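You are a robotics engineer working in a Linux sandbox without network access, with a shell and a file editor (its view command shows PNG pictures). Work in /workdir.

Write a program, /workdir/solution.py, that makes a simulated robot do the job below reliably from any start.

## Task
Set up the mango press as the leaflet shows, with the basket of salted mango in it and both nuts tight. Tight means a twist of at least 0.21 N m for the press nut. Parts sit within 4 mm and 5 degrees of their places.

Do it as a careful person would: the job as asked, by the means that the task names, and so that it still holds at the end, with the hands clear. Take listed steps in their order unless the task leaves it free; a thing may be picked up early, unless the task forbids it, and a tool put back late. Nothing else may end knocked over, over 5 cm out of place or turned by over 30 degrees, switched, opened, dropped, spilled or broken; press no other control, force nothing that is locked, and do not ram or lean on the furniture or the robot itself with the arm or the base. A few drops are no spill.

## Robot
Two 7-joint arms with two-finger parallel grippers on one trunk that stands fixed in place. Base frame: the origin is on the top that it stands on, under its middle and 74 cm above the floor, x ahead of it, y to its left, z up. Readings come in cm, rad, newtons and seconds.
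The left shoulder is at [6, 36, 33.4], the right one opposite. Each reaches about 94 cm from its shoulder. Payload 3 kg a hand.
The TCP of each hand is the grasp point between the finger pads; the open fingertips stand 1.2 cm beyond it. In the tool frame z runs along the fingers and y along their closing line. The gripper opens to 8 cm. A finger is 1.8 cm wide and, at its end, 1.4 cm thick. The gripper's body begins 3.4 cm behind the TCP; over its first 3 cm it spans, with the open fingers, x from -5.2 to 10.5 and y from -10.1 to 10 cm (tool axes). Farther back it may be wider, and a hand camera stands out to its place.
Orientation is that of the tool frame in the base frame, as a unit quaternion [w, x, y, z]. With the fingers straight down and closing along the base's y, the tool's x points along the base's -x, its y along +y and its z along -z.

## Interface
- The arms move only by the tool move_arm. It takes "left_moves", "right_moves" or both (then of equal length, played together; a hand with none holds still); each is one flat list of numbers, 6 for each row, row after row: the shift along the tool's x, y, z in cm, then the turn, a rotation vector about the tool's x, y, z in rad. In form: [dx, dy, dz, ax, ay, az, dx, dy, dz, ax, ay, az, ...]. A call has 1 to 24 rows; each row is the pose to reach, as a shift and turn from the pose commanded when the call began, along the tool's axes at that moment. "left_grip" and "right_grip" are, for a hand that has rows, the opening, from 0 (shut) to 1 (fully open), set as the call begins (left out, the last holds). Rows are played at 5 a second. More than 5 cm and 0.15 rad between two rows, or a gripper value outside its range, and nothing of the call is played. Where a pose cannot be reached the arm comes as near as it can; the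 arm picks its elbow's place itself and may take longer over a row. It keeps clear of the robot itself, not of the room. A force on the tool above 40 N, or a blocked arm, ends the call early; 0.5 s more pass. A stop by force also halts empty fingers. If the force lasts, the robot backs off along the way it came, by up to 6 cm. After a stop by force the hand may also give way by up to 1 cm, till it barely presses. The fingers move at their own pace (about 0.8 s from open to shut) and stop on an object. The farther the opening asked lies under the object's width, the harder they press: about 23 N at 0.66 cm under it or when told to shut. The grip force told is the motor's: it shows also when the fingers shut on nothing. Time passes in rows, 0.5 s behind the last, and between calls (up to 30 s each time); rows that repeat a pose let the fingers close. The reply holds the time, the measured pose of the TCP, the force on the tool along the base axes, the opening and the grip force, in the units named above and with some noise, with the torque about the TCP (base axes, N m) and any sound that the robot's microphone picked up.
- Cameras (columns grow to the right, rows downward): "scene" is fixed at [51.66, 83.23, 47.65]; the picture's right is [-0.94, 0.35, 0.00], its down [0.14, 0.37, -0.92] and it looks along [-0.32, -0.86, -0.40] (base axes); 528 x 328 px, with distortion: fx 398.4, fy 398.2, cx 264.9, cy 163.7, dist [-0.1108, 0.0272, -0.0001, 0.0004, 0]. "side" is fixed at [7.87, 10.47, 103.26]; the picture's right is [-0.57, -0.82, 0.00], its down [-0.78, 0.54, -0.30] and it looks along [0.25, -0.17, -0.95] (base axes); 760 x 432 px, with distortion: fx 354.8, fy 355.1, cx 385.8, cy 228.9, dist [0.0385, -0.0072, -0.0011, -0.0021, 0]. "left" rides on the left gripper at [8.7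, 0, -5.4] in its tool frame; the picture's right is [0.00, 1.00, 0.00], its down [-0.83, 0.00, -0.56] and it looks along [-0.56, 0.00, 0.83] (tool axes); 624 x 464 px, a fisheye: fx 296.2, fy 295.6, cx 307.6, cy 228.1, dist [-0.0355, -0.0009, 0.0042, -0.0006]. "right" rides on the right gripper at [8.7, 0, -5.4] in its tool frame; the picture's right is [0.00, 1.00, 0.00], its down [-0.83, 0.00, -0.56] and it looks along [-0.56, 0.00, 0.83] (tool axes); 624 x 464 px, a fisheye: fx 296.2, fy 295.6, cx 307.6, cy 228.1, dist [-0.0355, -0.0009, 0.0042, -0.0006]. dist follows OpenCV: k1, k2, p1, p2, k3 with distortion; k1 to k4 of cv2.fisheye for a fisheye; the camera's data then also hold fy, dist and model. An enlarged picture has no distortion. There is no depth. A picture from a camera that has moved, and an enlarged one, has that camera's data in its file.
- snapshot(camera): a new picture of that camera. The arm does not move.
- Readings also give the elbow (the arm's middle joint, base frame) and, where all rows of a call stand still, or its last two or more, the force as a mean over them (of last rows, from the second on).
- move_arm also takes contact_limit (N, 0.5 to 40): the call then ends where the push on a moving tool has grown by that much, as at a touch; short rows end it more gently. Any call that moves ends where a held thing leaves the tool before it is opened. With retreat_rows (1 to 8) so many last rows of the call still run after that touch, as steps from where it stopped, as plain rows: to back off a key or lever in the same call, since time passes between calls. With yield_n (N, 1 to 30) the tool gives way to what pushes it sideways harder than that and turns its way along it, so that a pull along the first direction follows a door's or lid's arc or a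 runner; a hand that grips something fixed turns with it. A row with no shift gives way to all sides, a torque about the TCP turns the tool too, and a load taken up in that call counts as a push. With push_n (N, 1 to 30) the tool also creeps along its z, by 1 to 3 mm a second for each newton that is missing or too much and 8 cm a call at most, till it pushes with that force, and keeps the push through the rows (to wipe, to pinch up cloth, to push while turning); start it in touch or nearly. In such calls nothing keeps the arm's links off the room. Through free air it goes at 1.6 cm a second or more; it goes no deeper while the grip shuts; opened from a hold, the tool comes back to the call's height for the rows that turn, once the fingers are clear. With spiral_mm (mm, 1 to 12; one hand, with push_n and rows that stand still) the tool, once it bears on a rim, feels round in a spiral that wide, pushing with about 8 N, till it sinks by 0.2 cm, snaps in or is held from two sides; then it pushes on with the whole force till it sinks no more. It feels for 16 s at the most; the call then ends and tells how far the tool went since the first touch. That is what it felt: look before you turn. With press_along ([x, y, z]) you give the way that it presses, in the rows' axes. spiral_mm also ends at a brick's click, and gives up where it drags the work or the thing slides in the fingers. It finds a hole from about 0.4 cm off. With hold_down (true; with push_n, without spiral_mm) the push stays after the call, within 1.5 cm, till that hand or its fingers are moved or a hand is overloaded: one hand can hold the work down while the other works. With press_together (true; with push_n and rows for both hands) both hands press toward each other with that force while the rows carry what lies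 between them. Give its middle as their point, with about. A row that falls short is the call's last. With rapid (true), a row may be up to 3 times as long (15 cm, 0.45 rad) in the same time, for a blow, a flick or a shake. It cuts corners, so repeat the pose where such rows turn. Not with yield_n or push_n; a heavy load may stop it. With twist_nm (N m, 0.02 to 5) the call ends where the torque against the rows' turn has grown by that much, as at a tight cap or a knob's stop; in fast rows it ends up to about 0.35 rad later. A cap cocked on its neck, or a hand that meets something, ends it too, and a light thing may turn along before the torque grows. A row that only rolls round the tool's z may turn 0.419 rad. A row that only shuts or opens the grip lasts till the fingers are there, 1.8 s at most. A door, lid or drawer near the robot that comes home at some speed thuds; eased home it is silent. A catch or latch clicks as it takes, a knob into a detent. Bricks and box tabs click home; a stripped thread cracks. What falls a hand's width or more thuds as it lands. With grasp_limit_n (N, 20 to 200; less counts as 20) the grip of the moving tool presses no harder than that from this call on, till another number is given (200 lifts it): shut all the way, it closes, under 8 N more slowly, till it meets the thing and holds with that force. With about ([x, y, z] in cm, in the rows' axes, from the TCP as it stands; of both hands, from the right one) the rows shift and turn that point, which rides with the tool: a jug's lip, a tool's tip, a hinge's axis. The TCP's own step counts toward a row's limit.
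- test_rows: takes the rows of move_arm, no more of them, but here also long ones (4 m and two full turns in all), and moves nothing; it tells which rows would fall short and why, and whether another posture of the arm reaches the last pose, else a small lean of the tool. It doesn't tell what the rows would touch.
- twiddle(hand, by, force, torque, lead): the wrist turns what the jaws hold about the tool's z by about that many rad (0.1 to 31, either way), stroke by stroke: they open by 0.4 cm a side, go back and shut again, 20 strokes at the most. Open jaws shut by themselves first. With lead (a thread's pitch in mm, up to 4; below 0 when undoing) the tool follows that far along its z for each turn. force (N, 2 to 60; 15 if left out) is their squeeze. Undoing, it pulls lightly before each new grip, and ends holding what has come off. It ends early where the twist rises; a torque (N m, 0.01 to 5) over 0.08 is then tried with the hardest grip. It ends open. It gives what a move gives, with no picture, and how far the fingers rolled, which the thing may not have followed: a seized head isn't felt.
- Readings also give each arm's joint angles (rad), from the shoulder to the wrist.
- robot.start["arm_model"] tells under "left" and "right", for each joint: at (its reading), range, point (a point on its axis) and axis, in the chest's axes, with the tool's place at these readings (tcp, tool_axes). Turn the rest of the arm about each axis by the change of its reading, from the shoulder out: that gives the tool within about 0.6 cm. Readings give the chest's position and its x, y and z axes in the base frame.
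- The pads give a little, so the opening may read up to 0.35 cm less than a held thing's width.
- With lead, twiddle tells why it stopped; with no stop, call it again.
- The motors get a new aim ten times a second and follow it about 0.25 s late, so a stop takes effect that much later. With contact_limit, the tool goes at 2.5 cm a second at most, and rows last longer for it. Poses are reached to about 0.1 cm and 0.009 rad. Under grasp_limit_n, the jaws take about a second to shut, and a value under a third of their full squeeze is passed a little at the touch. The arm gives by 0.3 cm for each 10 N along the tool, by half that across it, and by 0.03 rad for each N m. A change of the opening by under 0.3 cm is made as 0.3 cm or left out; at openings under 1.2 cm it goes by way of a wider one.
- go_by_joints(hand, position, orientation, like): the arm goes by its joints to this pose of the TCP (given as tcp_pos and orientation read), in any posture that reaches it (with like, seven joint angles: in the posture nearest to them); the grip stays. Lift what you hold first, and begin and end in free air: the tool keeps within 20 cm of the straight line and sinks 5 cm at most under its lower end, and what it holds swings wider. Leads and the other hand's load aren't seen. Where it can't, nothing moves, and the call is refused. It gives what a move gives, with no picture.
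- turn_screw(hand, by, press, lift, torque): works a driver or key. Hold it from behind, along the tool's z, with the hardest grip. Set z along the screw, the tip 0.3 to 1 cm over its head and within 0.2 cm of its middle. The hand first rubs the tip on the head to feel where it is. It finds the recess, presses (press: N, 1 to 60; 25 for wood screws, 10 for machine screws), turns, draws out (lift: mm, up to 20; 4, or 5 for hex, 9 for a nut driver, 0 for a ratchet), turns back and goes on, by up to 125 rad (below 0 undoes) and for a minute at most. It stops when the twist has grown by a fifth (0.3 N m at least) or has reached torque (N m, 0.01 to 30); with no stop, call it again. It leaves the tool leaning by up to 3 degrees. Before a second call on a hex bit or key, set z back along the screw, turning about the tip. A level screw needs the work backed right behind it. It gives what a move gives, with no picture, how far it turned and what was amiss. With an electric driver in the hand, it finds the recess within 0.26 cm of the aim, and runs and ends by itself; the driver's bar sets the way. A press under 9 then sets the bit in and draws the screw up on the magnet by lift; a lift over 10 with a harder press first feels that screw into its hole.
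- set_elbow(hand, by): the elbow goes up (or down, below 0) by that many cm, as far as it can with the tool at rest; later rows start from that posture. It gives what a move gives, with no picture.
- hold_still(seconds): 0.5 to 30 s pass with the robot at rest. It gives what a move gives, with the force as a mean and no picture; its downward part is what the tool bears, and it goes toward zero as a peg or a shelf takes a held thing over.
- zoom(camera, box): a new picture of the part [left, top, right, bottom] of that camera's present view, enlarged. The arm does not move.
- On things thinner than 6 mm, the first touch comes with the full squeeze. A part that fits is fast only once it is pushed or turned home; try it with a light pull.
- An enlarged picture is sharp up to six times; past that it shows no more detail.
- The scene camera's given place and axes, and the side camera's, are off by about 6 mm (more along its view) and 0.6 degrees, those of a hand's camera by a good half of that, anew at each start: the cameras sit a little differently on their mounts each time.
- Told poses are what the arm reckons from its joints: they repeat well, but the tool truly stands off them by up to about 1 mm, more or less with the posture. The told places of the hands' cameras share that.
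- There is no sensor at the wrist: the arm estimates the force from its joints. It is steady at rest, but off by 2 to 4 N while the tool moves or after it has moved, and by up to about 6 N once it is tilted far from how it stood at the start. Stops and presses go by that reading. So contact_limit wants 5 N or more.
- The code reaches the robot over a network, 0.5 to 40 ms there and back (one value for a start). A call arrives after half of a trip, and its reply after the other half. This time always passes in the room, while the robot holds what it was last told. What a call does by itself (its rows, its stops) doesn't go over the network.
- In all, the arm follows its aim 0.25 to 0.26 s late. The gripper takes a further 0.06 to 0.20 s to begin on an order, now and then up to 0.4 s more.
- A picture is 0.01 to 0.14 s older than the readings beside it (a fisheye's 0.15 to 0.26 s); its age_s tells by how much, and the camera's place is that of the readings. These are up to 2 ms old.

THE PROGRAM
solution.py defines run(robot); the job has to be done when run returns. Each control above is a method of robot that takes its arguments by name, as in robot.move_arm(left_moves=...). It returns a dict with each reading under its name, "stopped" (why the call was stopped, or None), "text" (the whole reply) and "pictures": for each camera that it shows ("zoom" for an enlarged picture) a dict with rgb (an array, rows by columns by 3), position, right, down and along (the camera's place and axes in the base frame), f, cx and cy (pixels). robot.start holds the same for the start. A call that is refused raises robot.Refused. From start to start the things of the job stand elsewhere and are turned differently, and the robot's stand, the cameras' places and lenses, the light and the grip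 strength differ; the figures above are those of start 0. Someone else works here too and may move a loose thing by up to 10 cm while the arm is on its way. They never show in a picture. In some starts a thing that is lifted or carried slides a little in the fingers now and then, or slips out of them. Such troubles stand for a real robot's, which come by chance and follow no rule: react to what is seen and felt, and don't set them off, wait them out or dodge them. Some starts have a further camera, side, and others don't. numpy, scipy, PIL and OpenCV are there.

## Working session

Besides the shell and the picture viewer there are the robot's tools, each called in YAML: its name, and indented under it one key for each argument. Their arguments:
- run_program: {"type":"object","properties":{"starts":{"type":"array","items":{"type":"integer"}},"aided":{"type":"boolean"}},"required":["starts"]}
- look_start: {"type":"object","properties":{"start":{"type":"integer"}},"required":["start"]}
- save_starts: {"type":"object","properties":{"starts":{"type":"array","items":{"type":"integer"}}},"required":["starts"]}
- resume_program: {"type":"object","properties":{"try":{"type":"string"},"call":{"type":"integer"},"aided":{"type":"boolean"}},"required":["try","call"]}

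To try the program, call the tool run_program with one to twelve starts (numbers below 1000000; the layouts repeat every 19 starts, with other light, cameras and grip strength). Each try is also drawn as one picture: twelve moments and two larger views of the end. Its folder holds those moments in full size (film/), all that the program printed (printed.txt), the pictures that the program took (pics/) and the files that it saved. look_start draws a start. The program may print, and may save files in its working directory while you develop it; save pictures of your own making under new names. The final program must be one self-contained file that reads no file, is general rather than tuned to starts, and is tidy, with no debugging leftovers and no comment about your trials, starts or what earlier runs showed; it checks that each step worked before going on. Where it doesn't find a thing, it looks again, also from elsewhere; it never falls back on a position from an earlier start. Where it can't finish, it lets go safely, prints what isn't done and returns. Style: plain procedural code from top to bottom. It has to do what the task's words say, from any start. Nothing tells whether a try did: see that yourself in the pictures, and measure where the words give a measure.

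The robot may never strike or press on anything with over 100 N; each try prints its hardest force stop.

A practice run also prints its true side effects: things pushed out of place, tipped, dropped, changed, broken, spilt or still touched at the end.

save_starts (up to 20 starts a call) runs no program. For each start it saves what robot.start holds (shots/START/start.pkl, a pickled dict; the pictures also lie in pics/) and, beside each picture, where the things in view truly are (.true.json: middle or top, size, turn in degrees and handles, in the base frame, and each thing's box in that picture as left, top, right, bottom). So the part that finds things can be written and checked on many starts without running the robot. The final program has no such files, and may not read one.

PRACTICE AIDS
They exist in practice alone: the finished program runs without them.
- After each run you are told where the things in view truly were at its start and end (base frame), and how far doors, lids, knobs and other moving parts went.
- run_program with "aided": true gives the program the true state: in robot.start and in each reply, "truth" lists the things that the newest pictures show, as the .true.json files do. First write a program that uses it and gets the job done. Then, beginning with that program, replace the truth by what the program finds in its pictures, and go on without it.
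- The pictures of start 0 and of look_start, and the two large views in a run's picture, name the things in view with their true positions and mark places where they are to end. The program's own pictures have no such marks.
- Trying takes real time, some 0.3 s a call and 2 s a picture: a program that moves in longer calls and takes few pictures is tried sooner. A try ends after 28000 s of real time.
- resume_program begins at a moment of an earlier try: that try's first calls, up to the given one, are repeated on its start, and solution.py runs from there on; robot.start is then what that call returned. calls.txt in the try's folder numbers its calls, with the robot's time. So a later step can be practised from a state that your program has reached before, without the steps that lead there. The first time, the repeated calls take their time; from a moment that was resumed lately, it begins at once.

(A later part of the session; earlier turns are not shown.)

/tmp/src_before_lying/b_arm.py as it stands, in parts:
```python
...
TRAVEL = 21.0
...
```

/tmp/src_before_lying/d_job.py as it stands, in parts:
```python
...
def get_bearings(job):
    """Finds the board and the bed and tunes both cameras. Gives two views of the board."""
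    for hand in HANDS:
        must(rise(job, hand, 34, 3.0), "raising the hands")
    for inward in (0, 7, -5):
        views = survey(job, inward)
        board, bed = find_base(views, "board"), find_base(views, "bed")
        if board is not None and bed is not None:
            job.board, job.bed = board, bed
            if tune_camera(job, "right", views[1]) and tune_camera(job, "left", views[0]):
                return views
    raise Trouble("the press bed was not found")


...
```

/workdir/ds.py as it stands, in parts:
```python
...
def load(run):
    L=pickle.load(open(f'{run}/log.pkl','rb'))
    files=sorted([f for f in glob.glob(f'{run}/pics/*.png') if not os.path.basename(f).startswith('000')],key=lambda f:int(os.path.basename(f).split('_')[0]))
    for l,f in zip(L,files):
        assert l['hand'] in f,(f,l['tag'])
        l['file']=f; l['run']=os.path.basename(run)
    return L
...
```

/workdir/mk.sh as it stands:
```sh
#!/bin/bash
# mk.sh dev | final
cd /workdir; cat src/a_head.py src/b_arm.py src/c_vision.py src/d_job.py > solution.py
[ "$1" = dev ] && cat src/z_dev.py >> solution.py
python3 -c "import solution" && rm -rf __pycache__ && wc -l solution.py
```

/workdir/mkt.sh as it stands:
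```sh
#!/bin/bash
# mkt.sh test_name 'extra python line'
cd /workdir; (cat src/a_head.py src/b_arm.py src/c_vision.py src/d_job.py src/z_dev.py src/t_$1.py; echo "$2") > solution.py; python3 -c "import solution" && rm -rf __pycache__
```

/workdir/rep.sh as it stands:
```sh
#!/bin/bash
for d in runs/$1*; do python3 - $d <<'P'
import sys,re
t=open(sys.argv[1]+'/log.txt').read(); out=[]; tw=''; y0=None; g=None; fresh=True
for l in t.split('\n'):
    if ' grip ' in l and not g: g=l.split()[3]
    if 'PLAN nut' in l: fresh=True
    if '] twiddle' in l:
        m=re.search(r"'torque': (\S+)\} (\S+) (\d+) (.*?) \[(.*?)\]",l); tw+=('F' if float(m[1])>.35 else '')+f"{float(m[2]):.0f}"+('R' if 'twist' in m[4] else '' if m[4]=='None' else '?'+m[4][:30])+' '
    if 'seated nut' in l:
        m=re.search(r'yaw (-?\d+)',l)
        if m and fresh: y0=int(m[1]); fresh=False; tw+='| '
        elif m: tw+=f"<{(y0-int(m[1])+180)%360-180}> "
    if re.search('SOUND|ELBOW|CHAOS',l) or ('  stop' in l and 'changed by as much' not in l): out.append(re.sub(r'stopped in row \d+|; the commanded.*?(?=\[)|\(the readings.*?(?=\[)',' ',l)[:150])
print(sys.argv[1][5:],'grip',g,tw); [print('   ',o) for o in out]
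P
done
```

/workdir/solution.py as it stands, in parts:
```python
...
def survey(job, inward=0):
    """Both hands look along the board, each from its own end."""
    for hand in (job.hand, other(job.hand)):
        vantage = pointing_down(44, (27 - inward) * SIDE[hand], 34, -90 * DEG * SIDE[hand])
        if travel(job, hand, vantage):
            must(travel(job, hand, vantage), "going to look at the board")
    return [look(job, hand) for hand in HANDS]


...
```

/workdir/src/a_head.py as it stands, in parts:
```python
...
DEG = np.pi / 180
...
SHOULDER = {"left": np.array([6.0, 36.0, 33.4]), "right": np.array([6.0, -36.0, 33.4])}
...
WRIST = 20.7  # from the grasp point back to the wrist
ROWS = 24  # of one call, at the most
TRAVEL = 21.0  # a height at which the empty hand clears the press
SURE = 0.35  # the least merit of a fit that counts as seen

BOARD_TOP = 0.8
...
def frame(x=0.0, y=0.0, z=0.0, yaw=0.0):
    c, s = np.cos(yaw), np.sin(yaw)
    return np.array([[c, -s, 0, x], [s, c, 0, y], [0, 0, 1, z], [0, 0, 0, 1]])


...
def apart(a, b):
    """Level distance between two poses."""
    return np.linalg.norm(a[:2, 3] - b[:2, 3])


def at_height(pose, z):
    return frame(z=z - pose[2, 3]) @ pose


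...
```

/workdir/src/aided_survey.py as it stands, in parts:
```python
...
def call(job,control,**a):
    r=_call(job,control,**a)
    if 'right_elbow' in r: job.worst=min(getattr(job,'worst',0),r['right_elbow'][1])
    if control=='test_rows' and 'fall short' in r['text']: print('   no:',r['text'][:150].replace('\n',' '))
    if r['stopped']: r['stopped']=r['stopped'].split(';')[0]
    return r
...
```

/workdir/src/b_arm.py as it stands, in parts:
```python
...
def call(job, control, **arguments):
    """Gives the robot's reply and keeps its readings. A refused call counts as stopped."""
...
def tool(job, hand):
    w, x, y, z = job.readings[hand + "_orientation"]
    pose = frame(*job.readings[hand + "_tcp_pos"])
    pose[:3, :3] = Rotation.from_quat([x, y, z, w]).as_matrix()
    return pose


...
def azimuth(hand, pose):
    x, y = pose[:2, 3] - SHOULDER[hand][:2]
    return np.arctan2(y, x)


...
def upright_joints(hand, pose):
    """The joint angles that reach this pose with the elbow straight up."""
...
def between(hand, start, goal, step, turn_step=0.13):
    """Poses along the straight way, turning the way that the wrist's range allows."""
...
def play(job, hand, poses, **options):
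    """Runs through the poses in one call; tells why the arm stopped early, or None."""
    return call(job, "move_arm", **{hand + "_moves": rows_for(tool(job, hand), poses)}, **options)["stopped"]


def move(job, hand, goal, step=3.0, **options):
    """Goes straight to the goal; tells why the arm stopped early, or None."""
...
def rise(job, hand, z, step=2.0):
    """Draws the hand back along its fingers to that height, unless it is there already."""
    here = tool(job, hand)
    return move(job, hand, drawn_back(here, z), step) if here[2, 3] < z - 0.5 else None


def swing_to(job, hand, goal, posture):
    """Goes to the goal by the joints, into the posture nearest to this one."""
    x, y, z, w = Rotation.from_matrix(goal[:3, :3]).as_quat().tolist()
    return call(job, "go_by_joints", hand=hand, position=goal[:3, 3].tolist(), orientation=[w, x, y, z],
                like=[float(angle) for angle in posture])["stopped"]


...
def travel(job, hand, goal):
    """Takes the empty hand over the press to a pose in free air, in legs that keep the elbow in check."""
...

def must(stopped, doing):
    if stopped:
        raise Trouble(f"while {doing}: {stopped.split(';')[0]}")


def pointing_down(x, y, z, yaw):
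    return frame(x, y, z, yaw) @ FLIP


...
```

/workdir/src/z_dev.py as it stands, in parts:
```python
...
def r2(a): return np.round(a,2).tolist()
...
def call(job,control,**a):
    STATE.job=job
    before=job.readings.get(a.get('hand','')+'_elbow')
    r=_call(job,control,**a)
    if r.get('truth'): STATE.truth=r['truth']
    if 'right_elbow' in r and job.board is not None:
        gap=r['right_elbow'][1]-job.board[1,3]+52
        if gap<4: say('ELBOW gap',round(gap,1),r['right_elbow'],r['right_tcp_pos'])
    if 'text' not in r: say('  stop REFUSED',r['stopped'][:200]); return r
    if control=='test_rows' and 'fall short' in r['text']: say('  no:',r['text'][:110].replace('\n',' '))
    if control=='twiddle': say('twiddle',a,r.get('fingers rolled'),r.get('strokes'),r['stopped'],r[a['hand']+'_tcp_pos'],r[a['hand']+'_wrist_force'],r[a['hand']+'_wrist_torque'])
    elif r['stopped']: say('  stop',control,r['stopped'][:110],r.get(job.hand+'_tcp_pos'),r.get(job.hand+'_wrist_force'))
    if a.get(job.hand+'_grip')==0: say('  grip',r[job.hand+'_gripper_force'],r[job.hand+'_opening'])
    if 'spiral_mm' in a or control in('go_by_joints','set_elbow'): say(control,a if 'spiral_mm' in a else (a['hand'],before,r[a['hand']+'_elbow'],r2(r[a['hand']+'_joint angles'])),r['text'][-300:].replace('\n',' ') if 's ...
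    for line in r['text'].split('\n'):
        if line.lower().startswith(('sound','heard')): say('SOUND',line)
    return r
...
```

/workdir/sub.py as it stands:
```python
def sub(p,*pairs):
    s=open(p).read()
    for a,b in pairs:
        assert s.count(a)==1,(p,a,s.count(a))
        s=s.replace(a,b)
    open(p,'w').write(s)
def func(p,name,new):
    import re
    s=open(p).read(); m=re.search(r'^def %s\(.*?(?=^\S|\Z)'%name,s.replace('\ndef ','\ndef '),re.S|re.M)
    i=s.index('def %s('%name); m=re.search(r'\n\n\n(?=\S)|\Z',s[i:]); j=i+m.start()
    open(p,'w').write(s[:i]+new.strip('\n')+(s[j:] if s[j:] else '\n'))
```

```bash
cd /workdir && python3 - <<'E'
from sub import *
func('src/b_arm.py','straighten_elbow','''def elbow_astray(job, hand):
    """Whether the upper arm is twisted, so that the elbow would swing far out as the arm draws back."""
    way = azimuth(hand, tool(job, hand) @ frame(z=-WRIST))
    x, y, _ = job.readings[hand + "_elbow"] - SHOULDER[hand]
    swing = max(abs(y * np.cos(way) - x * np.sin(way)), 16 * abs(job.readings[hand + "_joint angles"][2]))
    return swing > (4 if hand == "right" else 10)


def straighten_elbow(job, hand):
    stopped = rise(job, hand, TRAVEL + 6)
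    if not stopped and swing_to(job, hand, tool(job, hand), upright_joints(hand, tool(job, hand))):
        return call(job, "set_elbow", hand=hand, by=20)["stopped"]
    return stopped
''')
func('src/b_arm.py','travel','''def travel(job, hand, goal):
    """Takes the empty hand over the press to a pose in free air, in legs that keep the elbow in check."""
    stopped = rise(job, hand, TRAVEL)
    for _ in range(12):
        if not stopped and elbow_astray(job, hand):
            stopped = straighten_elbow(job, hand)
        poses, leg = between(hand, tool(job, hand), goal, 3.5), 4 if elbow_astray(job, hand) else 8
        if stopped or len(poses) <= leg:
            break
        stopped = play(job, hand, poses[:min(len(poses) - 3, leg)])
    return stopped or move(job, hand, goal, 3.5)
''')
E
grep -n "straighten_elbow" src/[a-d]_*.py; ./mk.sh dev
```

```text
src/b_arm.py:143:def straighten_elbow(job, hand):
src/b_arm.py:155:            stopped = straighten_elbow(job, hand)
1403 solution.py
```

run_program:
  starts: [94,95,96,97,98,99]
  aided: true

```text
start 94: the program ran to its end; ended at 1098 s after 625 calls; force stops 0; side effects: none; picture: runs/059_start94/film.png
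truly, at the start (base frame, cm): brine dish middle [33.2, 27.8, 2.1], turned -90.0 degrees; mango basket middle [33.7, -9.5, 4.3], turned -111.0 degrees; pressing plate middle [22.2, 24.8, 2.3], turned -76.0 degrees; pressure block middle [31.6, 37.1, 3.5], turned -137.0 degrees; press bar middle [17.3, -17.4, 1.6], turned 109.0 degrees; press nut middle [25.0, -12.5, 1.5], turned -74.0 degrees; press nut middle [31.4, -22.1, 1.5], turned 158.0 degrees; mango press leaflet middle [55.3, 9.6, 13.3], turned -90.0 degrees; press bed middle [28.0, 8.3, 8.6], turned -90.0 degrees; press work board middle [28.0, 8.3, 0.4], turned -90.0 degrees
truly, at the end (base frame, cm): brine dish middle [27.8, 8.4, 4.2], turned -79.0 degrees; mango basket middle [27.8, 8.4, 6.8], turned -22.0 degrees; pressing plate middle [27.8, 8.4, 10.0], turned -37.0 degrees; pressure block middle [27.8, 8.4, 12.0], turned -142.0 degrees; press bar middle [27.8, 8.4, 14.6], turned 90.0 degrees; press nut middle [27.7, 0.6, 16.1], turned -96.0 degrees; press nut middle [27.9, 16.2, 16.1], turned -142.0 degrees; mango press leaflet middle [55.3, 9.6, 13.3], turned -90.0 degrees
The mango press is set up, and both nuts are tight.

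start 95: the program ran to its end; ended at 1190 s after 738 calls; force stops 0; side effects: none; picture: runs/059_start95/film.png
truly, at the start (base frame, cm): brine dish middle [38.2, 22.8, 2.1], turned -90.0 degrees; mango basket middle [38.8, -16.2, 4.3], turned -90.0 degrees; pressing plate middle [26.0, 23.5, 2.3], turned 113.0 degrees; pressure block middle [41.0, 32.1, 3.5], turned -174.0 degrees; press bar middle [23.8, -18.9, 1.6], turned -90.0 degrees; press nut middle [28.8, -26.6, 1.5], turned 44.0 degrees; press nut middle [41.6, -27.4, 1.5], turned -121.0 degrees; mango press leaflet middle [58.2, 4.0, 13.3], turned -86.0 degrees; press bed middle [33.0, 3.3, 8.6], turned -90.0 degrees; press work board middle [33.0, 3.3, 0.4], turned -90.0 degrees
truly, at the end (base frame, cm): brine dish middle [32.6, 3.3, 4.2], turned -123.0 degrees; mango basket middle [32.6, 3.3, 6.8], turned -95.0 degrees; pressing plate middle [32.5, 3.3, 10.0], turned 122.0 degrees; pressure block middle [32.5, 3.3, 12.0], turned 152.0 degrees; press bar middle [32.6, 3.2, 14.6], turned -91.0 degrees; press nut middle [32.5, -4.5, 16.1], turned 25.0 degrees; press nut middle [32.7, 11.1, 16.1], turned -65.0 degrees; mango press leaflet middle [58.2, 4.0, 13.3], turned -86.0 degrees
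Trying the basket again: while lifting the basket: stopped in row 9 (right hand): the held thing left the tool.
Trying the basket again: the basket has been moved.
Trying the bar again: while lifting the bar: stopped in row 7 (left hand): the held thing left the tool.
Trying the bar again: while bringing the bar to the press: stopped in row 3 (left hand): the held thing left the tool.
Trying the bar again: the bar has been moved.
Trying the bar again: while lifting the bar: stopped in row 6 (left hand): the held thing left the tool.
The mango press is set up, and both nuts are tight.

start 96: the program ran to its end; ended at 1036 s after 591 calls; force stops 0; side effects: none; picture: runs/059_start96/film.png
truly, at the start (base frame, cm): brine dish middle [38.2, 22.8, 2.1], turned -90.0 degrees; mango basket middle [38.8, -16.2, 4.3], turned -90.0 degrees; pressing plate middle [27.1, 23.9, 2.3], turned -175.0 degrees; pressure block middle [26.8, 33.9, 3.5], turned 39.0 degrees; press bar middle [23.8, -18.9, 1.6], turned -90.0 degrees; press nut middle [22.0, -1.2, 1.5], turned 27.0 degrees; press nut middle [31.2, -11.7, 1.5], turned -154.0 degrees; mango press leaflet middle [58.2, 2.5, 13.3], turned -95.0 degrees; press bed middle [33.0, 3.3, 8.6], turned -90.0 degrees; press work board middle [33.0, 3.3, 0.4], turned -90.0 degrees
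truly, at the end (base frame, cm): brine dish middle [33.0, 3.3, 4.2], turned -122.0 degrees; mango basket middle [33.1, 3.3, 6.8], turned -94.0 degrees; pressing plate middle [33.0, 3.2, 10.0], turned -165.0 degrees; pressure block middle [33.1, 3.3, 12.0], turned 48.0 degrees; press bar middle [32.9, 3.3, 14.6], turned -91.0 degrees; press nut middle [32.8, -4.5, 16.1], turned 80.0 degrees; press nut middle [33.1, 11.1, 16.1], turned 179.0 degrees; mango press leaflet middle [58.2, 2.5, 13.3], turned -95.0 degrees
The mango press is set up, and both nuts are tight.

start 97: the program ran to its end; ended at 1015 s after 598 calls; force stops 0; side effects: none; picture: runs/059_start97/film.png
truly, at the start (base frame, cm): brine dish middle [38.2, 17.8, 2.1], turned -90.0 degrees; mango basket middle [38.8, -21.2, 4.3], turned -90.0 degrees; pressing plate middle [23.8, 16.2, 2.3], turned -34.0 degrees; pressure block middle [23.0, 27.1, 3.5], turned -172.0 degrees; press bar middle [23.8, -23.9, 1.6], turned -90.0 degrees; press nut middle [28.6, -21.6, 1.5], turned -103.0 degrees; press nut middle [40.9, -32.0, 1.5], turned -165.0 degrees; mango press leaflet middle [59.6, 3.7, 13.3], turned -95.0 degrees; press bed middle [33.0, -1.7, 8.6], turned -90.0 degrees; press work board middle [33.0, -1.7, 0.4], turned -90.0 degrees
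truly, at the end (base frame, cm): brine dish middle [33.0, -1.7, 4.2], turned -168.0 degrees; mango basket middle [33.1, -1.8, 6.8], turned -61.0 degrees; pressing plate middle [33.1, -1.7, 10.0], turned -10.0 degrees; pressure block middle [33.0, -1.7, 12.0], turned -163.0 degrees; press bar middle [33.0, -1.8, 14.6], turned -91.0 degrees; press nut middle [33.1, 6.1, 16.1], turned -107.0 degrees; press nut middle [32.9, -9.5, 16.1], turned -122.0 degrees; mango press leaflet middle [59.6, 3.7, 13.3], turned -95.0 degrees
The mango press is set up, and both nuts are tight.

start 98: the program ran to its end; ended at 1003 s after 582 calls; force stops 0; side effects: none; picture: runs/059_start98/film.png
truly, at the start (base frame, cm): brine dish middle [38.2, 22.8, 2.1], turned -90.0 degrees; mango basket middle [38.8, -16.2, 4.3], turned -90.0 degrees; pressing plate middle [26.0, 21.8, 2.3], turned -90.0 degrees; pressure block middle [22.2, 13.8, 3.5], turned -158.0 degrees; press bar middle [23.8, -18.9, 1.6], turned -90.0 degrees; press nut middle [22.4, -3.8, 1.5], turned 80.0 degrees; press nut middle [30.5, -25.7, 1.5], turned -90.0 degrees; mango press leaflet middle [56.8, -4.5, 13.3], turned -89.0 degrees; press bed middle [33.0, 3.3, 8.6], turned -90.0 degrees; press work board middle [33.0, 3.3, 0.4], turned -90.0 degrees
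truly, at the end (base frame, cm): brine dish middle [33.0, 3.3, 4.2], turned -79.0 degrees; mango basket middle [33.1, 3.3, 6.8], turned -90.0 degrees; pressing plate middle [33.1, 3.2, 10.0], turned -66.0 degrees; pressure block middle [33.1, 3.3, 12.0], turned 136.0 degrees; press bar middle [33.0, 3.3, 14.6], turned -91.0 degrees; press nut middle [32.8, -4.5, 16.1], turned -26.0 degrees; press nut middle [33.2, 11.1, 16.1], turned -105.0 degrees; mango press leaflet middle [56.8, -4.5, 13.3], turned -89.0 degrees
The mango press is set up, and both nuts are tight.

start 99: the program ran to its end; ended at 1010 s after 623 calls; force stops 0; side effects: none; picture: runs/059_start99/film.png
truly, at the start (base frame, cm): brine dish middle [38.2, 22.8, 2.1], turned -90.0 degrees; mango basket middle [40.3, -16.1, 4.3], turned -113.0 degrees; pressing plate middle [24.0, 22.7, 2.3], turned 83.0 degrees; pressure block middle [21.3, 32.7, 3.5], turned -58.0 degrees; press bar middle [23.8, -18.9, 1.6], turned -90.0 degrees; press nut middle [29.5, -23.6, 1.5], turned -26.0 degrees; press nut middle [39.0, -26.3, 1.5], turned 78.0 degrees; mango press leaflet middle [58.7, 0.0, 13.3], turned -87.0 degrees; press bed middle [33.0, 3.3, 8.6], turned -90.0 degrees; press work board middle [33.0, 3.3, 0.4], turned -90.0 degrees
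truly, at the end (base frame, cm): brine dish middle [32.9, 3.4, 4.2], turned -121.0 degrees; mango basket middle [32.8, 3.4, 6.8], turned -113.0 degrees; pressing plate middle [32.9, 3.3, 10.0], turned 78.0 degrees; pressure block middle [32.9, 3.3, 12.0], turned -60.0 degrees; press bar middle [32.8, 3.3, 14.6], turned -89.0 degrees; press nut middle [32.9, -4.5, 16.1], turned -40.0 degrees; press nut middle [32.8, 11.1, 16.1], turned 132.0 degrees; mango press leaflet middle [58.7, 0.0, 13.3], turned -87.0 degrees
The mango press is set up, and both nuts are tight.
```

```bash
cd /workdir; ./rep.sh 059 | cut -c1-200; grep -H "ELBOW\|set_elbow\|REFUSED" runs/059_*/log.txt | cut -c1-170; python3 - <<'E'
import pickle,numpy as np
L=pickle.load(open('/workdir/runs/059_start95/log.pkl','rb'))
last=None
for i,e in enumerate(L):
    for n,p,t in e['T']:
        if n=='bed':
            q=(round(p[0,3],1),round(p[1,3],1),round(np.degrees(np.arctan2(p[1,0],p[0,0]))))
            if q!=last: print(i,round(e['time']),e['tag'],e['hand'],len(e['built']),q)
            last=q
E
```

```text
059_start94 grip 28.0 | <0> 18 <-80> 18 <-157> 5R <9> <9> <16> <16> <18> <18> <18> <20> <20> <20> <20> <20> | <0> 18 <-77> 18 <-154> 7 <13> <13> <13> <16> <19> <19> <20> <22> <22> <22> 
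    [11 p0]   stop move_arm   (right hand): the arm was blocked (forearm on something outside) [43.93, 26.96, 33.98] [0.8, -0.1, -1.1]
    [139 p15] ELBOW gap 3.3 [1.89, -40.5, 65.5] [34.7, -13.19, 24.99]
    [140 p15] ELBOW gap 3.4 [1.9, -40.41, 65.51] [34.71, -13.18, 25.0]
    [141 p15] ELBOW gap 3.4 [1.9, -40.41, 65.51] [34.71, -13.18, 25.0]
    [161 p17] ELBOW gap 3.2 [2.01, -40.6, 65.5] [34.67, -13.21, 24.99]
    [162 p17] ELBOW gap 3.1 [2.02, -40.69, 65.51] [34.68, -13.21, 25.04]
    [163 p17] ELBOW gap 3.0 [1.8, -40.8, 65.41] [34.66, -13.23, 25.03]
    [1002 p78]   stop move_arm   (left hand): the torque grew by the amount asked [27.82, 0.61, 17.27] [0.3, -0.4, -2.3]
059_start95 grip 31.4 | <0> 18 <-78> 18 <-155> 3R <14> <14> <15> <16> <16> <17> <17> <17> <17> | <0> 18 <-81> 18 <-158> 6R <11> <11> <16> <19> <20> <20> <20> <20> <20> 
    [151 p17]   stop move_arm   (right hand): the held thing left the tool [34.96, -15.37, 19.34] [0.7, -0.7, -1.1]
    [328 p41]   stop move_arm   (left hand): the held thing left the tool [23.75, -18.86, 11.51] [-0.5, -1.4, 0.5]
    [361 p44]   stop move_arm   (left hand): the held thing left the tool [27.32, -13.61, 21.01] [0.1, -1.2, 0.2]
    [361 p44] SOUND heard: thud
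    [419 p53]   stop move_arm   (left hand): the held thing left the tool [25.4, -16.36, 10.0] [0.4, -0.7, 0.8]
059_start96 grip 21.6 | <0> 18 <-76> 18 <-153> 5R <12> <12> <14> <15> <16> <16> <17> <17> <17> | <0> 18 <-75> 18 <-153> 3R <13> <13> <15> <15> <17> <18> <18> <18> <18> 
059_start97 grip 43.5 | <0> 18 <-74> 18 <-154> 3R <8> <8> <16> <17> <18> <18> <19> <19> <19> | <0> 18 <-77> 18 <-152> 3R <9> <9> <14> <14> <15> <16> <17> <17> <17> 
059_start98 grip 44.6 | <0> 18 <-72> 18 <-149> 3R <8> <8> <17> <18> <19> <19> <21> <21> <21> | <0> 18 <-74> 18 <-153> 3R <10> <10> <15> <15> <17> <18> <18> <18> <18> 
059_start99 grip 35.9 | <0> 18 <-77> 18 <-154> 2R <8> <8> <14> <14> <15> <15> <15> <15> <15> | <0> 18 <-87> 18 <-166> 5R <9> <9> <14> <16> <16> <16> <17> <18> <18> 
runs/059_start94/log.txt:[139 p15] ELBOW gap 3.3 [1.89, -40.5, 65.5] [34.7, -13.19, 24.99]
runs/059_start94/log.txt:[140 p15] ELBOW gap 3.4 [1.9, -40.41, 65.51] [34.71, -13.18, 25.0]
runs/059_start94/log.txt:[141 p15] ELBOW gap 3.4 [1.9, -40.41, 65.51] [34.71, -13.18, 25.0]
runs/059_start94/log.txt:[161 p17] ELBOW gap 3.2 [2.01, -40.6, 65.5] [34.67, -13.21, 24.99]
runs/059_start94/log.txt:[162 p17] ELBOW gap 3.1 [2.02, -40.69, 65.51] [34.68, -13.21, 25.04]
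runs/059_start94/log.txt:[163 p17] ELBOW gap 3.0 [1.8, -40.8, 65.41] [34.66, -13.23, 25.03]
0 10 survey left 0 (np.float64(33.0), np.float64(3.3), 0)
74 737 g right 5 (np.float64(32.9), np.float64(3.4), 0)
76 754 sits_well right 5 (np.float64(32.9), np.float64(3.4), 1)
78 782 sits_well right 5 (np.float64(32.8), np.float64(3.5), 1)
93 1040 sits_well left 6 (np.float64(32.7), np.float64(3.5), 1)
94 1101 g left 6 (np.float64(32.7), np.float64(3.4), 0)
98 1142 sits_well left 6 (np.float64(32.6), np.float64(3.3), 0)
100 1171 sits_well left 6 (np.float64(32.6), np.float64(3.3), -1)
```

```bash
cd /workdir && head -14 runs/059_start94/log.txt | cut -c1-260; head -14 runs/059_start94/calls.txt; grep -l "blocked" runs/*/log.txt runs/*/printed.txt 2>/dev/null; cat > src/t_elb.py <<'E'


def run(robot):
    job = Record(robot=robot, readings=robot.start, hand="right", board=None)
    hand = "right"
    goal = pointing_down(44, -27, 34, 90 * DEG)
    def show(tag):
        q = job.readings; print(tag, q["right_tcp_pos"], q["right_elbow"], q["right_joint angles"], r2(upright_joints(hand, tool(job, hand))))
    show("start")
    rise(job, hand, 34, 3.0); show("up")
    for pose in between(hand, tool(job, hand), goal, 3.5):
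        s = play(job, hand, [pose]); show(s)
        if s or job.readings["right_elbow"][1] < -41: break
E
./mkt.sh elb ''
```

```text
[6 p0] go_by_joints ('right', [10.61, -36.48, 65.7], [8.9, -34.0, 65.9], [0.59, -0.15, 0.0, 2.18, 0.0, 1.11, 0.59]) 
[11 p0]   stop move_arm stopped in row 5 (right hand): the arm was blocked (forearm on something outside); the commanded pose is now t [43.93, 26.96, 33.98] [0.8, -0.1, -1.1]
[13 p0] go_by_joints ('right', [0.0, -42.38, 64.88], [-1.3, -37.81, 65.21], [0.24, -0.49, -0.0, 2.54, -0.01, 1.09, -1.32]) 
[25 p2] go_by_joints ('right', [-1.67, -34.3, 65.09], [2.1, -39.1, 65.7], [0.7, -0.41, 0.02, 2.63, 0.01, 0.92, 0.12]) 
[29 p2] go_by_joints ('right', [5.11, -33.39, 65.87], [6.9, -34.49, 66.01], [1.01, -0.2, 0.01, 2.47, -0.0, 0.88, 1.18]) 
[41 p5] calib [-0.26, -0.36, 0.12] [27.96, 8.25] [27.94, 8.22] 0.64
[61 p8] calib [0.17, -0.11, -0.21] [27.9, 8.23] [27.88, 8.22] 0.66
[61 p8] stock True [('basket', [33.7, -9.49, 0.8]), ('plate', [22.04, 24.75, 0.8]), ('bar', [17.21, -17.46, 0.8]), ('dish', [33.18, 27.74, 0.8]), ('block', [31.47, 37.06, 0.8]), ('nut', [31.38, -22.17, 0.8]), ('nut', [24.94, -12.53, 0.8])]
[77 p8] PLAN dish right [28.25, 29.06, 2.9] 75 -> 90 lean 0 cost 5.9 room 1.5
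[79 p8] go_by_joints ('right', [11.39, -35.7, 65.59], [11.3, -35.19, 65.59], [0.28, -0.09, -0.08, 2.02, -0.01, 1.21, 0.2]) 
[85 p8] go_by_joints ('right', [16.4, -22.39, 61.22], [13.08, -20.9, 61.5], [1.14, 0.28, -0.02, 1.86, 0.01, 1.0, 0.02]) 
[89 p9]   locate dish [33.11, 27.68, 0.79] 0.58 err [-0.09, -0.12, -0.01] tilt 0 yaw -90
[101 p10]   locate dish [33.14, 27.73, 0.77] 0.59 err [-0.06, -0.07, -0.03] tilt 0 yaw -90
[107 p10]   grip 28.0 0.21
1 1.0 s move_arm
2 3.1 s move_arm
3 4.6 s move_arm
4 6.3 s go_by_joints
5 8.5 s move_arm
6 11.4 s move_arm
7 12.6 s go_by_joints
8 13.3 s move_arm
9 14.4 s hold_still
10 14.4 s snapshot
11 15.5 s hold_still
12 15.5 s snapshot
13 20.1 s move_arm
14 21.7 s move_arm
runs/032_start69/log.txt
runs/033_start69/log.txt
runs/038_start60/log.txt
runs/038_start62/log.txt
runs/043_start60/log.txt
runs/053_start89/log.txt
runs/059_start94/log.txt
runs/004_start0/printed.txt
runs/013_start1/printed.txt
runs/032_start69/printed.txt
runs/033_start69/printed.txt
runs/038_start60/printed.txt
runs/038_start62/printed.txt
runs/053_start89/printed.txt
```

run_program:
  starts: [94]
  aided: true

```text
start 94: the program ran to its end; ended at 3 s after 4 calls; force stops 0; side effects: none; picture: runs/060_start94/film.png
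truly, at the start (base frame, cm): brine dish middle [33.2, 27.8, 2.1], turned -90.0 degrees; mango basket middle [33.7, -9.5, 4.3], turned -111.0 degrees; pressing plate middle [22.2, 24.8, 2.3], turned -76.0 degrees; pressure block middle [31.6, 37.1, 3.5], turned -137.0 degrees; press bar middle [17.3, -17.4, 1.6], turned 109.0 degrees; press nut middle [25.0, -12.5, 1.5], turned -74.0 degrees; press nut middle [31.4, -22.1, 1.5], turned 158.0 degrees; mango press leaflet middle [55.3, 9.6, 13.3], turned -90.0 degrees; press bed middle [28.0, 8.3, 8.6], turned -90.0 degrees; press work board middle [28.0, 8.3, 0.4], turned -90.0 degrees
truly, at the end (base frame, cm): brine dish middle [33.2, 27.8, 2.1], turned -90.0 degrees; mango basket middle [33.7, -9.5, 4.3], turned -111.0 degrees; pressing plate middle [22.2, 24.8, 2.3], turned -76.0 degrees; pressure block middle [31.6, 37.1, 3.5], turned -137.0 degrees; press bar middle [17.3, -17.4, 1.6], turned 109.0 degrees; press nut middle [25.0, -12.5, 1.5], turned -74.0 degrees; press nut middle [31.4, -22.1, 1.5], turned 158.0 degrees; mango press leaflet middle [55.3, 9.6, 13.3], turned -90.0 degrees; press bed middle [28.0, 8.3, 8.6], turned -90.0 degrees; press work board middle [28.0, 8.3, 0.4], turned -90.0 degrees
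start [47.81, -7.97, 35.52] [10.61, -36.48, 65.7] [1.183, -0.178, -0.565, 2.178, -0.106, 1.117, 0.67] [0.59, -0.15, 0.0, 2.18, 0.0, 1.11, 0.59]
up [47.81, -7.97, 35.52] [10.61, -36.48, 65.7] [1.183, -0.178, -0.565, 2.178, -0.106, 1.117, 0.67] [0.59, -0.15, 0.0, 2.18, 0.0, 1.11, 0.59]
None [47.46, -9.45, 35.37] [10.11, -37.68, 65.8] [1.176, -0.216, -0.574, 2.215, -0.131, 1.114, 0.548] [0.57, -0.18, 0.0, 2.22, 0.0, 1.1, 0.45]
None [47.28, -10.96, 35.31] [9.69, -38.9, 65.68] [1.169, -0.253, -0.586, 2.246, -0.155, 1.114, 0.426] [0.55, -0.21, 0.0, 2.25, 0.0, 1.1, 0.3]
None [46.93, -12.32, 35.2] [9.21, -40.3, 65.6] [1.164, -0.295, -0.597, 2.283, -0.185, 1.105, 0.302] [0.52, -0.24, 0.0, 2.28, 0.0, 1.1, 0.15]
None [46.6, -13.86, 35.02] [8.79, -41.5, 65.5] [1.159, -0.333, -0.613, 2.314, -0.209, 1.112, 0.18] [0.5, -0.27, 0.0, 2.32, 0.0, 1.09, 0.01]
```

```bash
cd /workdir && cp -r src src_v2 && python3 - <<'E'
from sub import *
import re
s=open('src/b_arm.py').read()
a=s.index('def elbow_astray'); b=s.index('def must(')
s=s[:a]+'''def elbow_astray(job, hand):
    """Whether the elbow has swung out of the upright plane through the shoulder and the wrist."""
    way = azimuth(hand, tool(job, hand) @ frame(z=-WRIST))
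    x, y, _ = job.readings[hand + "_elbow"] - SHOULDER[hand]
    return abs(y * np.cos(way) - x * np.sin(way)) > 4


def travel(job, hand, goal):
    """Takes the hand to a pose in free air; tells why it did not get there, or None.

    Rows would let the elbow swing toward the wall, so a long way is gone by the joints, high over everything.
    """
    stopped = rise(job, hand, TRAVEL)
    if not stopped and (apart(tool(job, hand), goal) > 3 or elbow_astray(job, hand)):
        start, end = (at_height(pose, max(pose[2, 3], OVERHEAD)) for pose in (tool(job, hand), goal))
        move(job, hand, start)
        swing_to(job, hand, end, upright_joints(hand, end))
    return stopped or move(job, hand, goal, 3.5)


'''+s[b:]
open('src/b_arm.py','w').write(s)
sub('src/a_head.py',('''TRAVEL = 21.0  # a height at which the empty hand clears the press
''','''TRAVEL = 21.0  # a height at which the empty hand clears the press
OVERHEAD = 33.0  # a height at which it clears the leaflet too, with room to sink
'''))
sub('src/d_job.py',('''        if travel(job, hand, vantage):
            must(travel(job, hand, vantage), "going to look at the board")
''','''        if travel(job, hand, vantage):
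            must(travel(job, hand, vantage), "going to look at the board")
'''),('''        must(rise(job, hand, 34, 3.0), "raising the hands")
''','''        must(rise(job, hand, OVERHEAD, 3.0), "raising the hands")
'''))
sub('src/z_dev.py',('''    if 'right_elbow' in r and job.board is not None:
        gap=r['right_elbow'][1]-job.board[1,3]+52
''','''    if 'right_elbow' in r:
        gap=r['right_elbow'][1]-(job.board[1,3] if job.board is not None else 8.3)+52
'''),("""    if 'spiral_mm' in a or control in('go_by_joints','set_elbow'):""","""    if 'spiral_mm' in a or control=='go_by_joints' and (elbow_astray(job,a['hand']) or np.abs(np.array(a['like'])-r[a['hand']+'_joint angles']).max()>0.7):"""))
E
grep -n "travel(\|rise(" src/[a-d]_*.py; ./mk.sh dev
```

```text
src/b_arm.py:122:def rise(job, hand, z, step=2.0):
src/b_arm.py:142:def travel(job, hand, goal):
src/b_arm.py:147:    stopped = rise(job, hand, TRAVEL)
src/b_arm.py:309:        must(travel(job, idle, aside(idle)), f"taking the {idle} arm aside")
src/b_arm.py:317:        if in_reach(job, hand, waypoints) and not travel(job, hand, waypoints[0]):
src/d_job.py:7:        if travel(job, hand, vantage):
src/d_job.py:8:            must(travel(job, hand, vantage), "going to look at the board")
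src/d_job.py:30:        must(rise(job, hand, OVERHEAD, 3.0), "raising the hands")
src/d_job.py:129:    must(travel(job, hand, drawn_back(plan.grasp, carry_height(name))), f"going to the {name}")
src/d_job.py:143:    must(rise(job, hand, carry_height(name), 1.5), f"lifting the {name}")
src/d_job.py:178:    stopped = rise(job, giver, 30)
src/d_job.py:181:        stopped = stopped or travel(job, hand, waits[hand]) or swing_to(job, hand, meets[hand] @ frame(z=-9), level)
src/d_job.py:218:    rise(job, hand, TRAVEL)
src/d_job.py:300:    must(rise(job, plan.hand, max(TRAVEL, tool(job, plan.hand)[2, 3] + 5)), f"leaving the {plan.name}")
src/d_job.py:330:    must(travel(job, hand, above) or move(job, hand, grip, 0.4, contact_limit=8) or settle(job, hand, grip),
src/d_job.py:336:    must(rise(job, hand, TRAVEL, 1.0) or unwind(job, hand), "leaving the nut")
src/d_job.py:423:    travel(job, job.hand, aside(job.hand))
1396 solution.py
```

run_program:
  starts: [94,89,104,93,92,91,69]
  aided: true

```text
start 94: the program ran to its end; ended at 1062 s after 629 calls; force stops 0; side effects: none; picture: runs/061_start94/film.png
truly, at the start (base frame, cm): brine dish middle [33.2, 27.8, 2.1], turned -90.0 degrees; mango basket middle [33.7, -9.5, 4.3], turned -111.0 degrees; pressing plate middle [22.2, 24.8, 2.3], turned -76.0 degrees; pressure block middle [31.6, 37.1, 3.5], turned -137.0 degrees; press bar middle [17.3, -17.4, 1.6], turned 109.0 degrees; press nut middle [25.0, -12.5, 1.5], turned -74.0 degrees; press nut middle [31.4, -22.1, 1.5], turned 158.0 degrees; mango press leaflet middle [55.3, 9.6, 13.3], turned -90.0 degrees; press bed middle [28.0, 8.3, 8.6], turned -90.0 degrees; press work board middle [28.0, 8.3, 0.4], turned -90.0 degrees
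truly, at the end (base frame, cm): brine dish middle [27.8, 8.5, 4.2], turned -80.0 degrees; mango basket middle [27.8, 8.4, 6.8], turned -36.0 degrees; pressing plate middle [27.8, 8.5, 10.0], turned -38.0 degrees; pressure block middle [27.8, 8.5, 12.0], turned -143.0 degrees; press bar middle [27.8, 8.4, 14.6], turned 89.0 degrees; press nut middle [27.6, 0.6, 16.1], turned -120.0 degrees; press nut middle [28.0, 16.2, 16.1], turned -142.0 degrees; mango press leaflet middle [55.3, 9.6, 13.3], turned -90.0 degrees
The mango press is set up, and both nuts are tight.

start 89: the program ran to its end; ended at 1024 s after 620 calls; force stops 0; side effects: none; picture: runs/061_start89/film.png
truly, at the start (base frame, cm): brine dish middle [33.2, 22.8, 2.1], turned -90.0 degrees; mango basket middle [33.8, -16.2, 4.3], turned -90.0 degrees; pressing plate middle [21.0, 21.8, 2.3], turned -90.0 degrees; pressure block middle [32.0, 32.7, 3.5], turned -116.0 degrees; press bar middle [18.8, -18.9, 1.6], turned -90.0 degrees; press nut middle [33.3, -26.8, 1.5], turned 42.0 degrees; press nut middle [17.1, -2.5, 1.5], turned -106.0 degrees; mango press leaflet middle [53.8, -8.0, 13.3], turned -89.0 degrees; press bed middle [28.0, 3.3, 8.6], turned -90.0 degrees; press work board middle [28.0, 3.3, 0.4], turned -90.0 degrees
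truly, at the end (base frame, cm): brine dish middle [28.1, 3.3, 4.2], turned -121.0 degrees; mango basket middle [28.0, 3.3, 6.8], turned -60.0 degrees; pressing plate middle [28.0, 3.3, 10.0], turned -66.0 degrees; pressure block middle [28.0, 3.3, 12.0], turned -122.0 degrees; press bar middle [28.0, 3.2, 14.6], turned -91.0 degrees; press nut middle [28.2, 11.1, 16.1], turned -45.0 degrees; press nut middle [28.0, -4.5, 16.1], turned -80.0 degrees; mango press leaflet middle [53.8, -8.0, 13.3], turned -89.0 degrees
The mango press is set up, and both nuts are tight.

start 104: the program ran to its end; ended at 1066 s after 637 calls; force stops 0; side effects: none; picture: runs/061_start104/film.png
truly, at the start (base frame, cm): brine dish middle [38.2, 12.8, 2.1], turned -90.0 degrees; mango basket middle [38.8, -26.2, 4.3], turned -90.0 degrees; pressing plate middle [27.5, 13.2, 2.3], turned 171.0 degrees; pressure block middle [38.3, 21.9, 3.5], turned -70.0 degrees; press bar middle [23.8, -28.9, 1.6], turned -90.0 degrees; press nut middle [43.3, -35.7, 1.5], turned -82.0 degrees; press nut middle [31.5, -28.1, 1.5], turned 119.0 degrees; mango press leaflet middle [58.6, 3.4, 13.3], turned -87.0 degrees; press bed middle [33.0, -6.7, 8.6], turned -90.0 degrees; press work board middle [33.0, -6.7, 0.4], turned -90.0 degrees
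truly, at the end (base frame, cm): brine dish middle [32.8, -6.7, 4.2], turned -120.0 degrees; mango basket middle [32.8, -6.7, 6.8], turned -60.0 degrees; pressing plate middle [32.9, -6.8, 10.0], turned -149.0 degrees; pressure block middle [32.8, -6.7, 12.0], turned -49.0 degrees; press bar middle [32.8, -6.7, 14.6], turned -90.0 degrees; press nut middle [32.9, 1.1, 16.1], turned -2.0 degrees; press nut middle [32.7, -14.5, 16.1], turned 111.0 degrees; mango press leaflet middle [58.6, 3.4, 13.3], turned -87.0 degrees
The mango press is set up, and both nuts are tight.

start 93: the program ran to its end; ended at 1110 s after 668 calls; force stops 0; side effects: none; picture: runs/061_start93/film.png
truly, at the start (base frame, cm): brine dish middle [33.2, 12.8, 2.1], turned -90.0 degrees; mango basket middle [33.8, -26.2, 4.3], turned -90.0 degrees; pressing plate middle [17.0, 18.1, 2.3], turned -179.0 degrees; pressure block middle [32.9, 23.5, 3.5], turned 46.0 degrees; press bar middle [18.8, -28.9, 1.6], turned -90.0 degrees; press nut middle [23.7, -26.8, 1.5], turned -123.0 degrees; press nut middle [23.4, -32.7, 1.5], turned -110.0 degrees; mango press leaflet middle [54.1, -7.9, 13.3], turned -91.0 degrees
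truly, at the end (base frame, cm): brine dish middle [27.9, -6.7, 4.2], turned -102.0 degrees; mango basket middle [28.0, -6.7, 6.8], turned -61.0 degrees; pressing plate middle [28.0, -6.7, 10.0], turned 174.0 degrees; pressure block middle [28.0, -6.6, 12.0], turned 41.0 degrees; press bar middle [28.0, -6.6, 14.6], turned -91.0 degrees; press nut middle [28.1, 1.1, 16.1], turned -135.0 degrees; press nut middle [27.8, -14.5, 16.1], turned -122.0 degrees; mango press leaflet middle [54.1, -7.9, 13.3], turned -91.0 degrees
Trying the dish again: while lifting the dish: stopped in row 7 (left hand): the held thing left the tool.
Trying the nut again: while lifting the nut: stopped in row 5 (left hand): the held thing left the tool.
The mango press is set up, and both nuts are tight.

start 92: the program ran to its end; ended at 1002 s after 579 calls; force stops 0; side effects: none; picture: runs/061_start92/film.png
truly, at the start (base frame, cm): brine dish middle [38.4, 22.0, 2.1], turned 11.0 degrees; mango basket middle [38.8, -16.2, 4.3], turned -90.0 degrees; pressing plate middle [23.4, 21.2, 2.3], turned -5.0 degrees; pressure block middle [21.9, 10.6, 3.5], turned 175.0 degrees; press bar middle [23.8, -18.9, 1.6], turned -90.0 degrees; press nut middle [30.0, -13.2, 1.5], turned -90.0 degrees; press nut middle [29.8, -21.4, 1.5], turned -150.0 degrees; mango press leaflet middle [60.6, -4.4, 13.3], turned -91.0 degrees
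truly, at the end (base frame, cm): brine dish middle [33.0, 3.3, 4.2], turned -64.0 degrees; mango basket middle [33.0, 3.3, 6.8], turned -62.0 degrees; pressing plate middle [32.9, 3.3, 10.0], turned 8.0 degrees; pressure block middle [33.0, 3.3, 12.0], turned -136.0 degrees; press bar middle [33.0, 3.3, 14.6], turned -91.0 degrees; press nut middle [32.8, -4.5, 16.1], turned -94.0 degrees; press nut middle [33.1, 11.1, 16.1], turned -163.0 degrees; mango press leaflet middle [60.6, -4.4, 13.3], turned -91.0 degrees
The mango press is set up, and both nuts are tight.

start 91: the program ran to its end; ended at 1059 s after 660 calls; force stops 0; side effects: none; picture: runs/061_start91/film.png
truly, at the start (base frame, cm): brine dish middle [33.2, 17.8, 2.1], turned -90.0 degrees; mango basket middle [33.8, -21.2, 4.3], turned -90.0 degrees; pressing plate middle [21.0, 16.8, 2.3], turned -90.0 degrees; pressure block middle [20.0, 24.3, 3.5], turned -76.0 degrees; press bar middle [18.8, -23.9, 1.6], turned -90.0 degrees; press nut middle [18.0, 1.6, 1.5], turned 104.0 degrees; press nut middle [24.5, -32.1, 1.5], turned 87.0 degrees; mango press leaflet middle [55.2, 6.1, 13.3], turned -89.0 degrees; press bed middle [28.0, -1.7, 8.6], turned -90.0 degrees; press work board middle [28.0, -1.7, 0.4], turned -90.0 degrees
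truly, at the end (base frame, cm): brine dish middle [27.9, -1.6, 4.2], turned -122.0 degrees; mango basket middle [27.9, -1.7, 6.8], turned -93.0 degrees; pressing plate middle [28.0, -1.6, 10.0], turned -62.0 degrees; pressure block middle [28.0, -1.6, 12.0], turned -83.0 degrees; press bar middle [27.8, -1.6, 14.6], turned -91.0 degrees; press nut middle [27.6, -9.4, 16.1], turned 19.0 degrees; press nut middle [28.0, 6.2, 16.1], turned 69.0 degrees; mango press leaflet middle [55.2, 6.1, 13.3], turned -89.0 degrees
Trying the basket again: the basket is no longer where it was.
Trying the bar again: while going to the bar: the arm fell short.
Trying the nut again: while lifting the nut: stopped in row 4 (left hand): the held thing left the tool.
The mango press is set up, and both nuts are tight.

start 69: the program ran to its end; ended at 1092 s after 665 calls; force stops 0; side effects: none; picture: runs/061_start69/film.png
truly, at the start (base frame, cm): brine dish middle [38.2, 22.8, 2.1], turned -90.0 degrees; mango basket middle [38.8, -16.2, 4.3], turned -90.0 degrees; pressing plate middle [23.4, 20.7, 2.3], turned -173.0 degrees; pressure block middle [35.0, 33.3, 3.5], turned 157.0 degrees; press bar middle [21.7, -26.1, 1.6], turned -48.0 degrees; press nut middle [23.9, -10.8, 1.5], turned 155.0 degrees; press nut middle [39.2, -25.6, 1.5], turned 177.0 degrees; mango press leaflet middle [58.2, 11.3, 13.3], turned -93.0 degrees; press bed middle [33.0, 3.3, 8.6], turned -90.0 degrees; press work board middle [33.0, 3.3, 0.4], turned -90.0 degrees
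truly, at the end (base frame, cm): brine dish middle [32.8, 3.3, 4.2], turned -123.0 degrees; mango basket middle [32.8, 3.3, 6.8], turned -91.0 degrees; pressing plate middle [32.8, 3.3, 10.0], turned -149.0 degrees; pressure block middle [32.7, 3.2, 12.0], turned 170.0 degrees; press bar middle [32.7, 3.2, 14.6], turned -91.0 degrees; press nut middle [32.6, -4.5, 16.1], turned -165.0 degrees; press nut middle [32.8, 11.1, 16.1], turned -123.0 degrees; mango press leaflet middle [58.2, 11.3, 13.3], turned -93.0 degrees
Trying the block again: while lifting the block: stopped in row 12 (right hand): the held thing left the tool.
The mango press is set up, and both nuts are tight.
```

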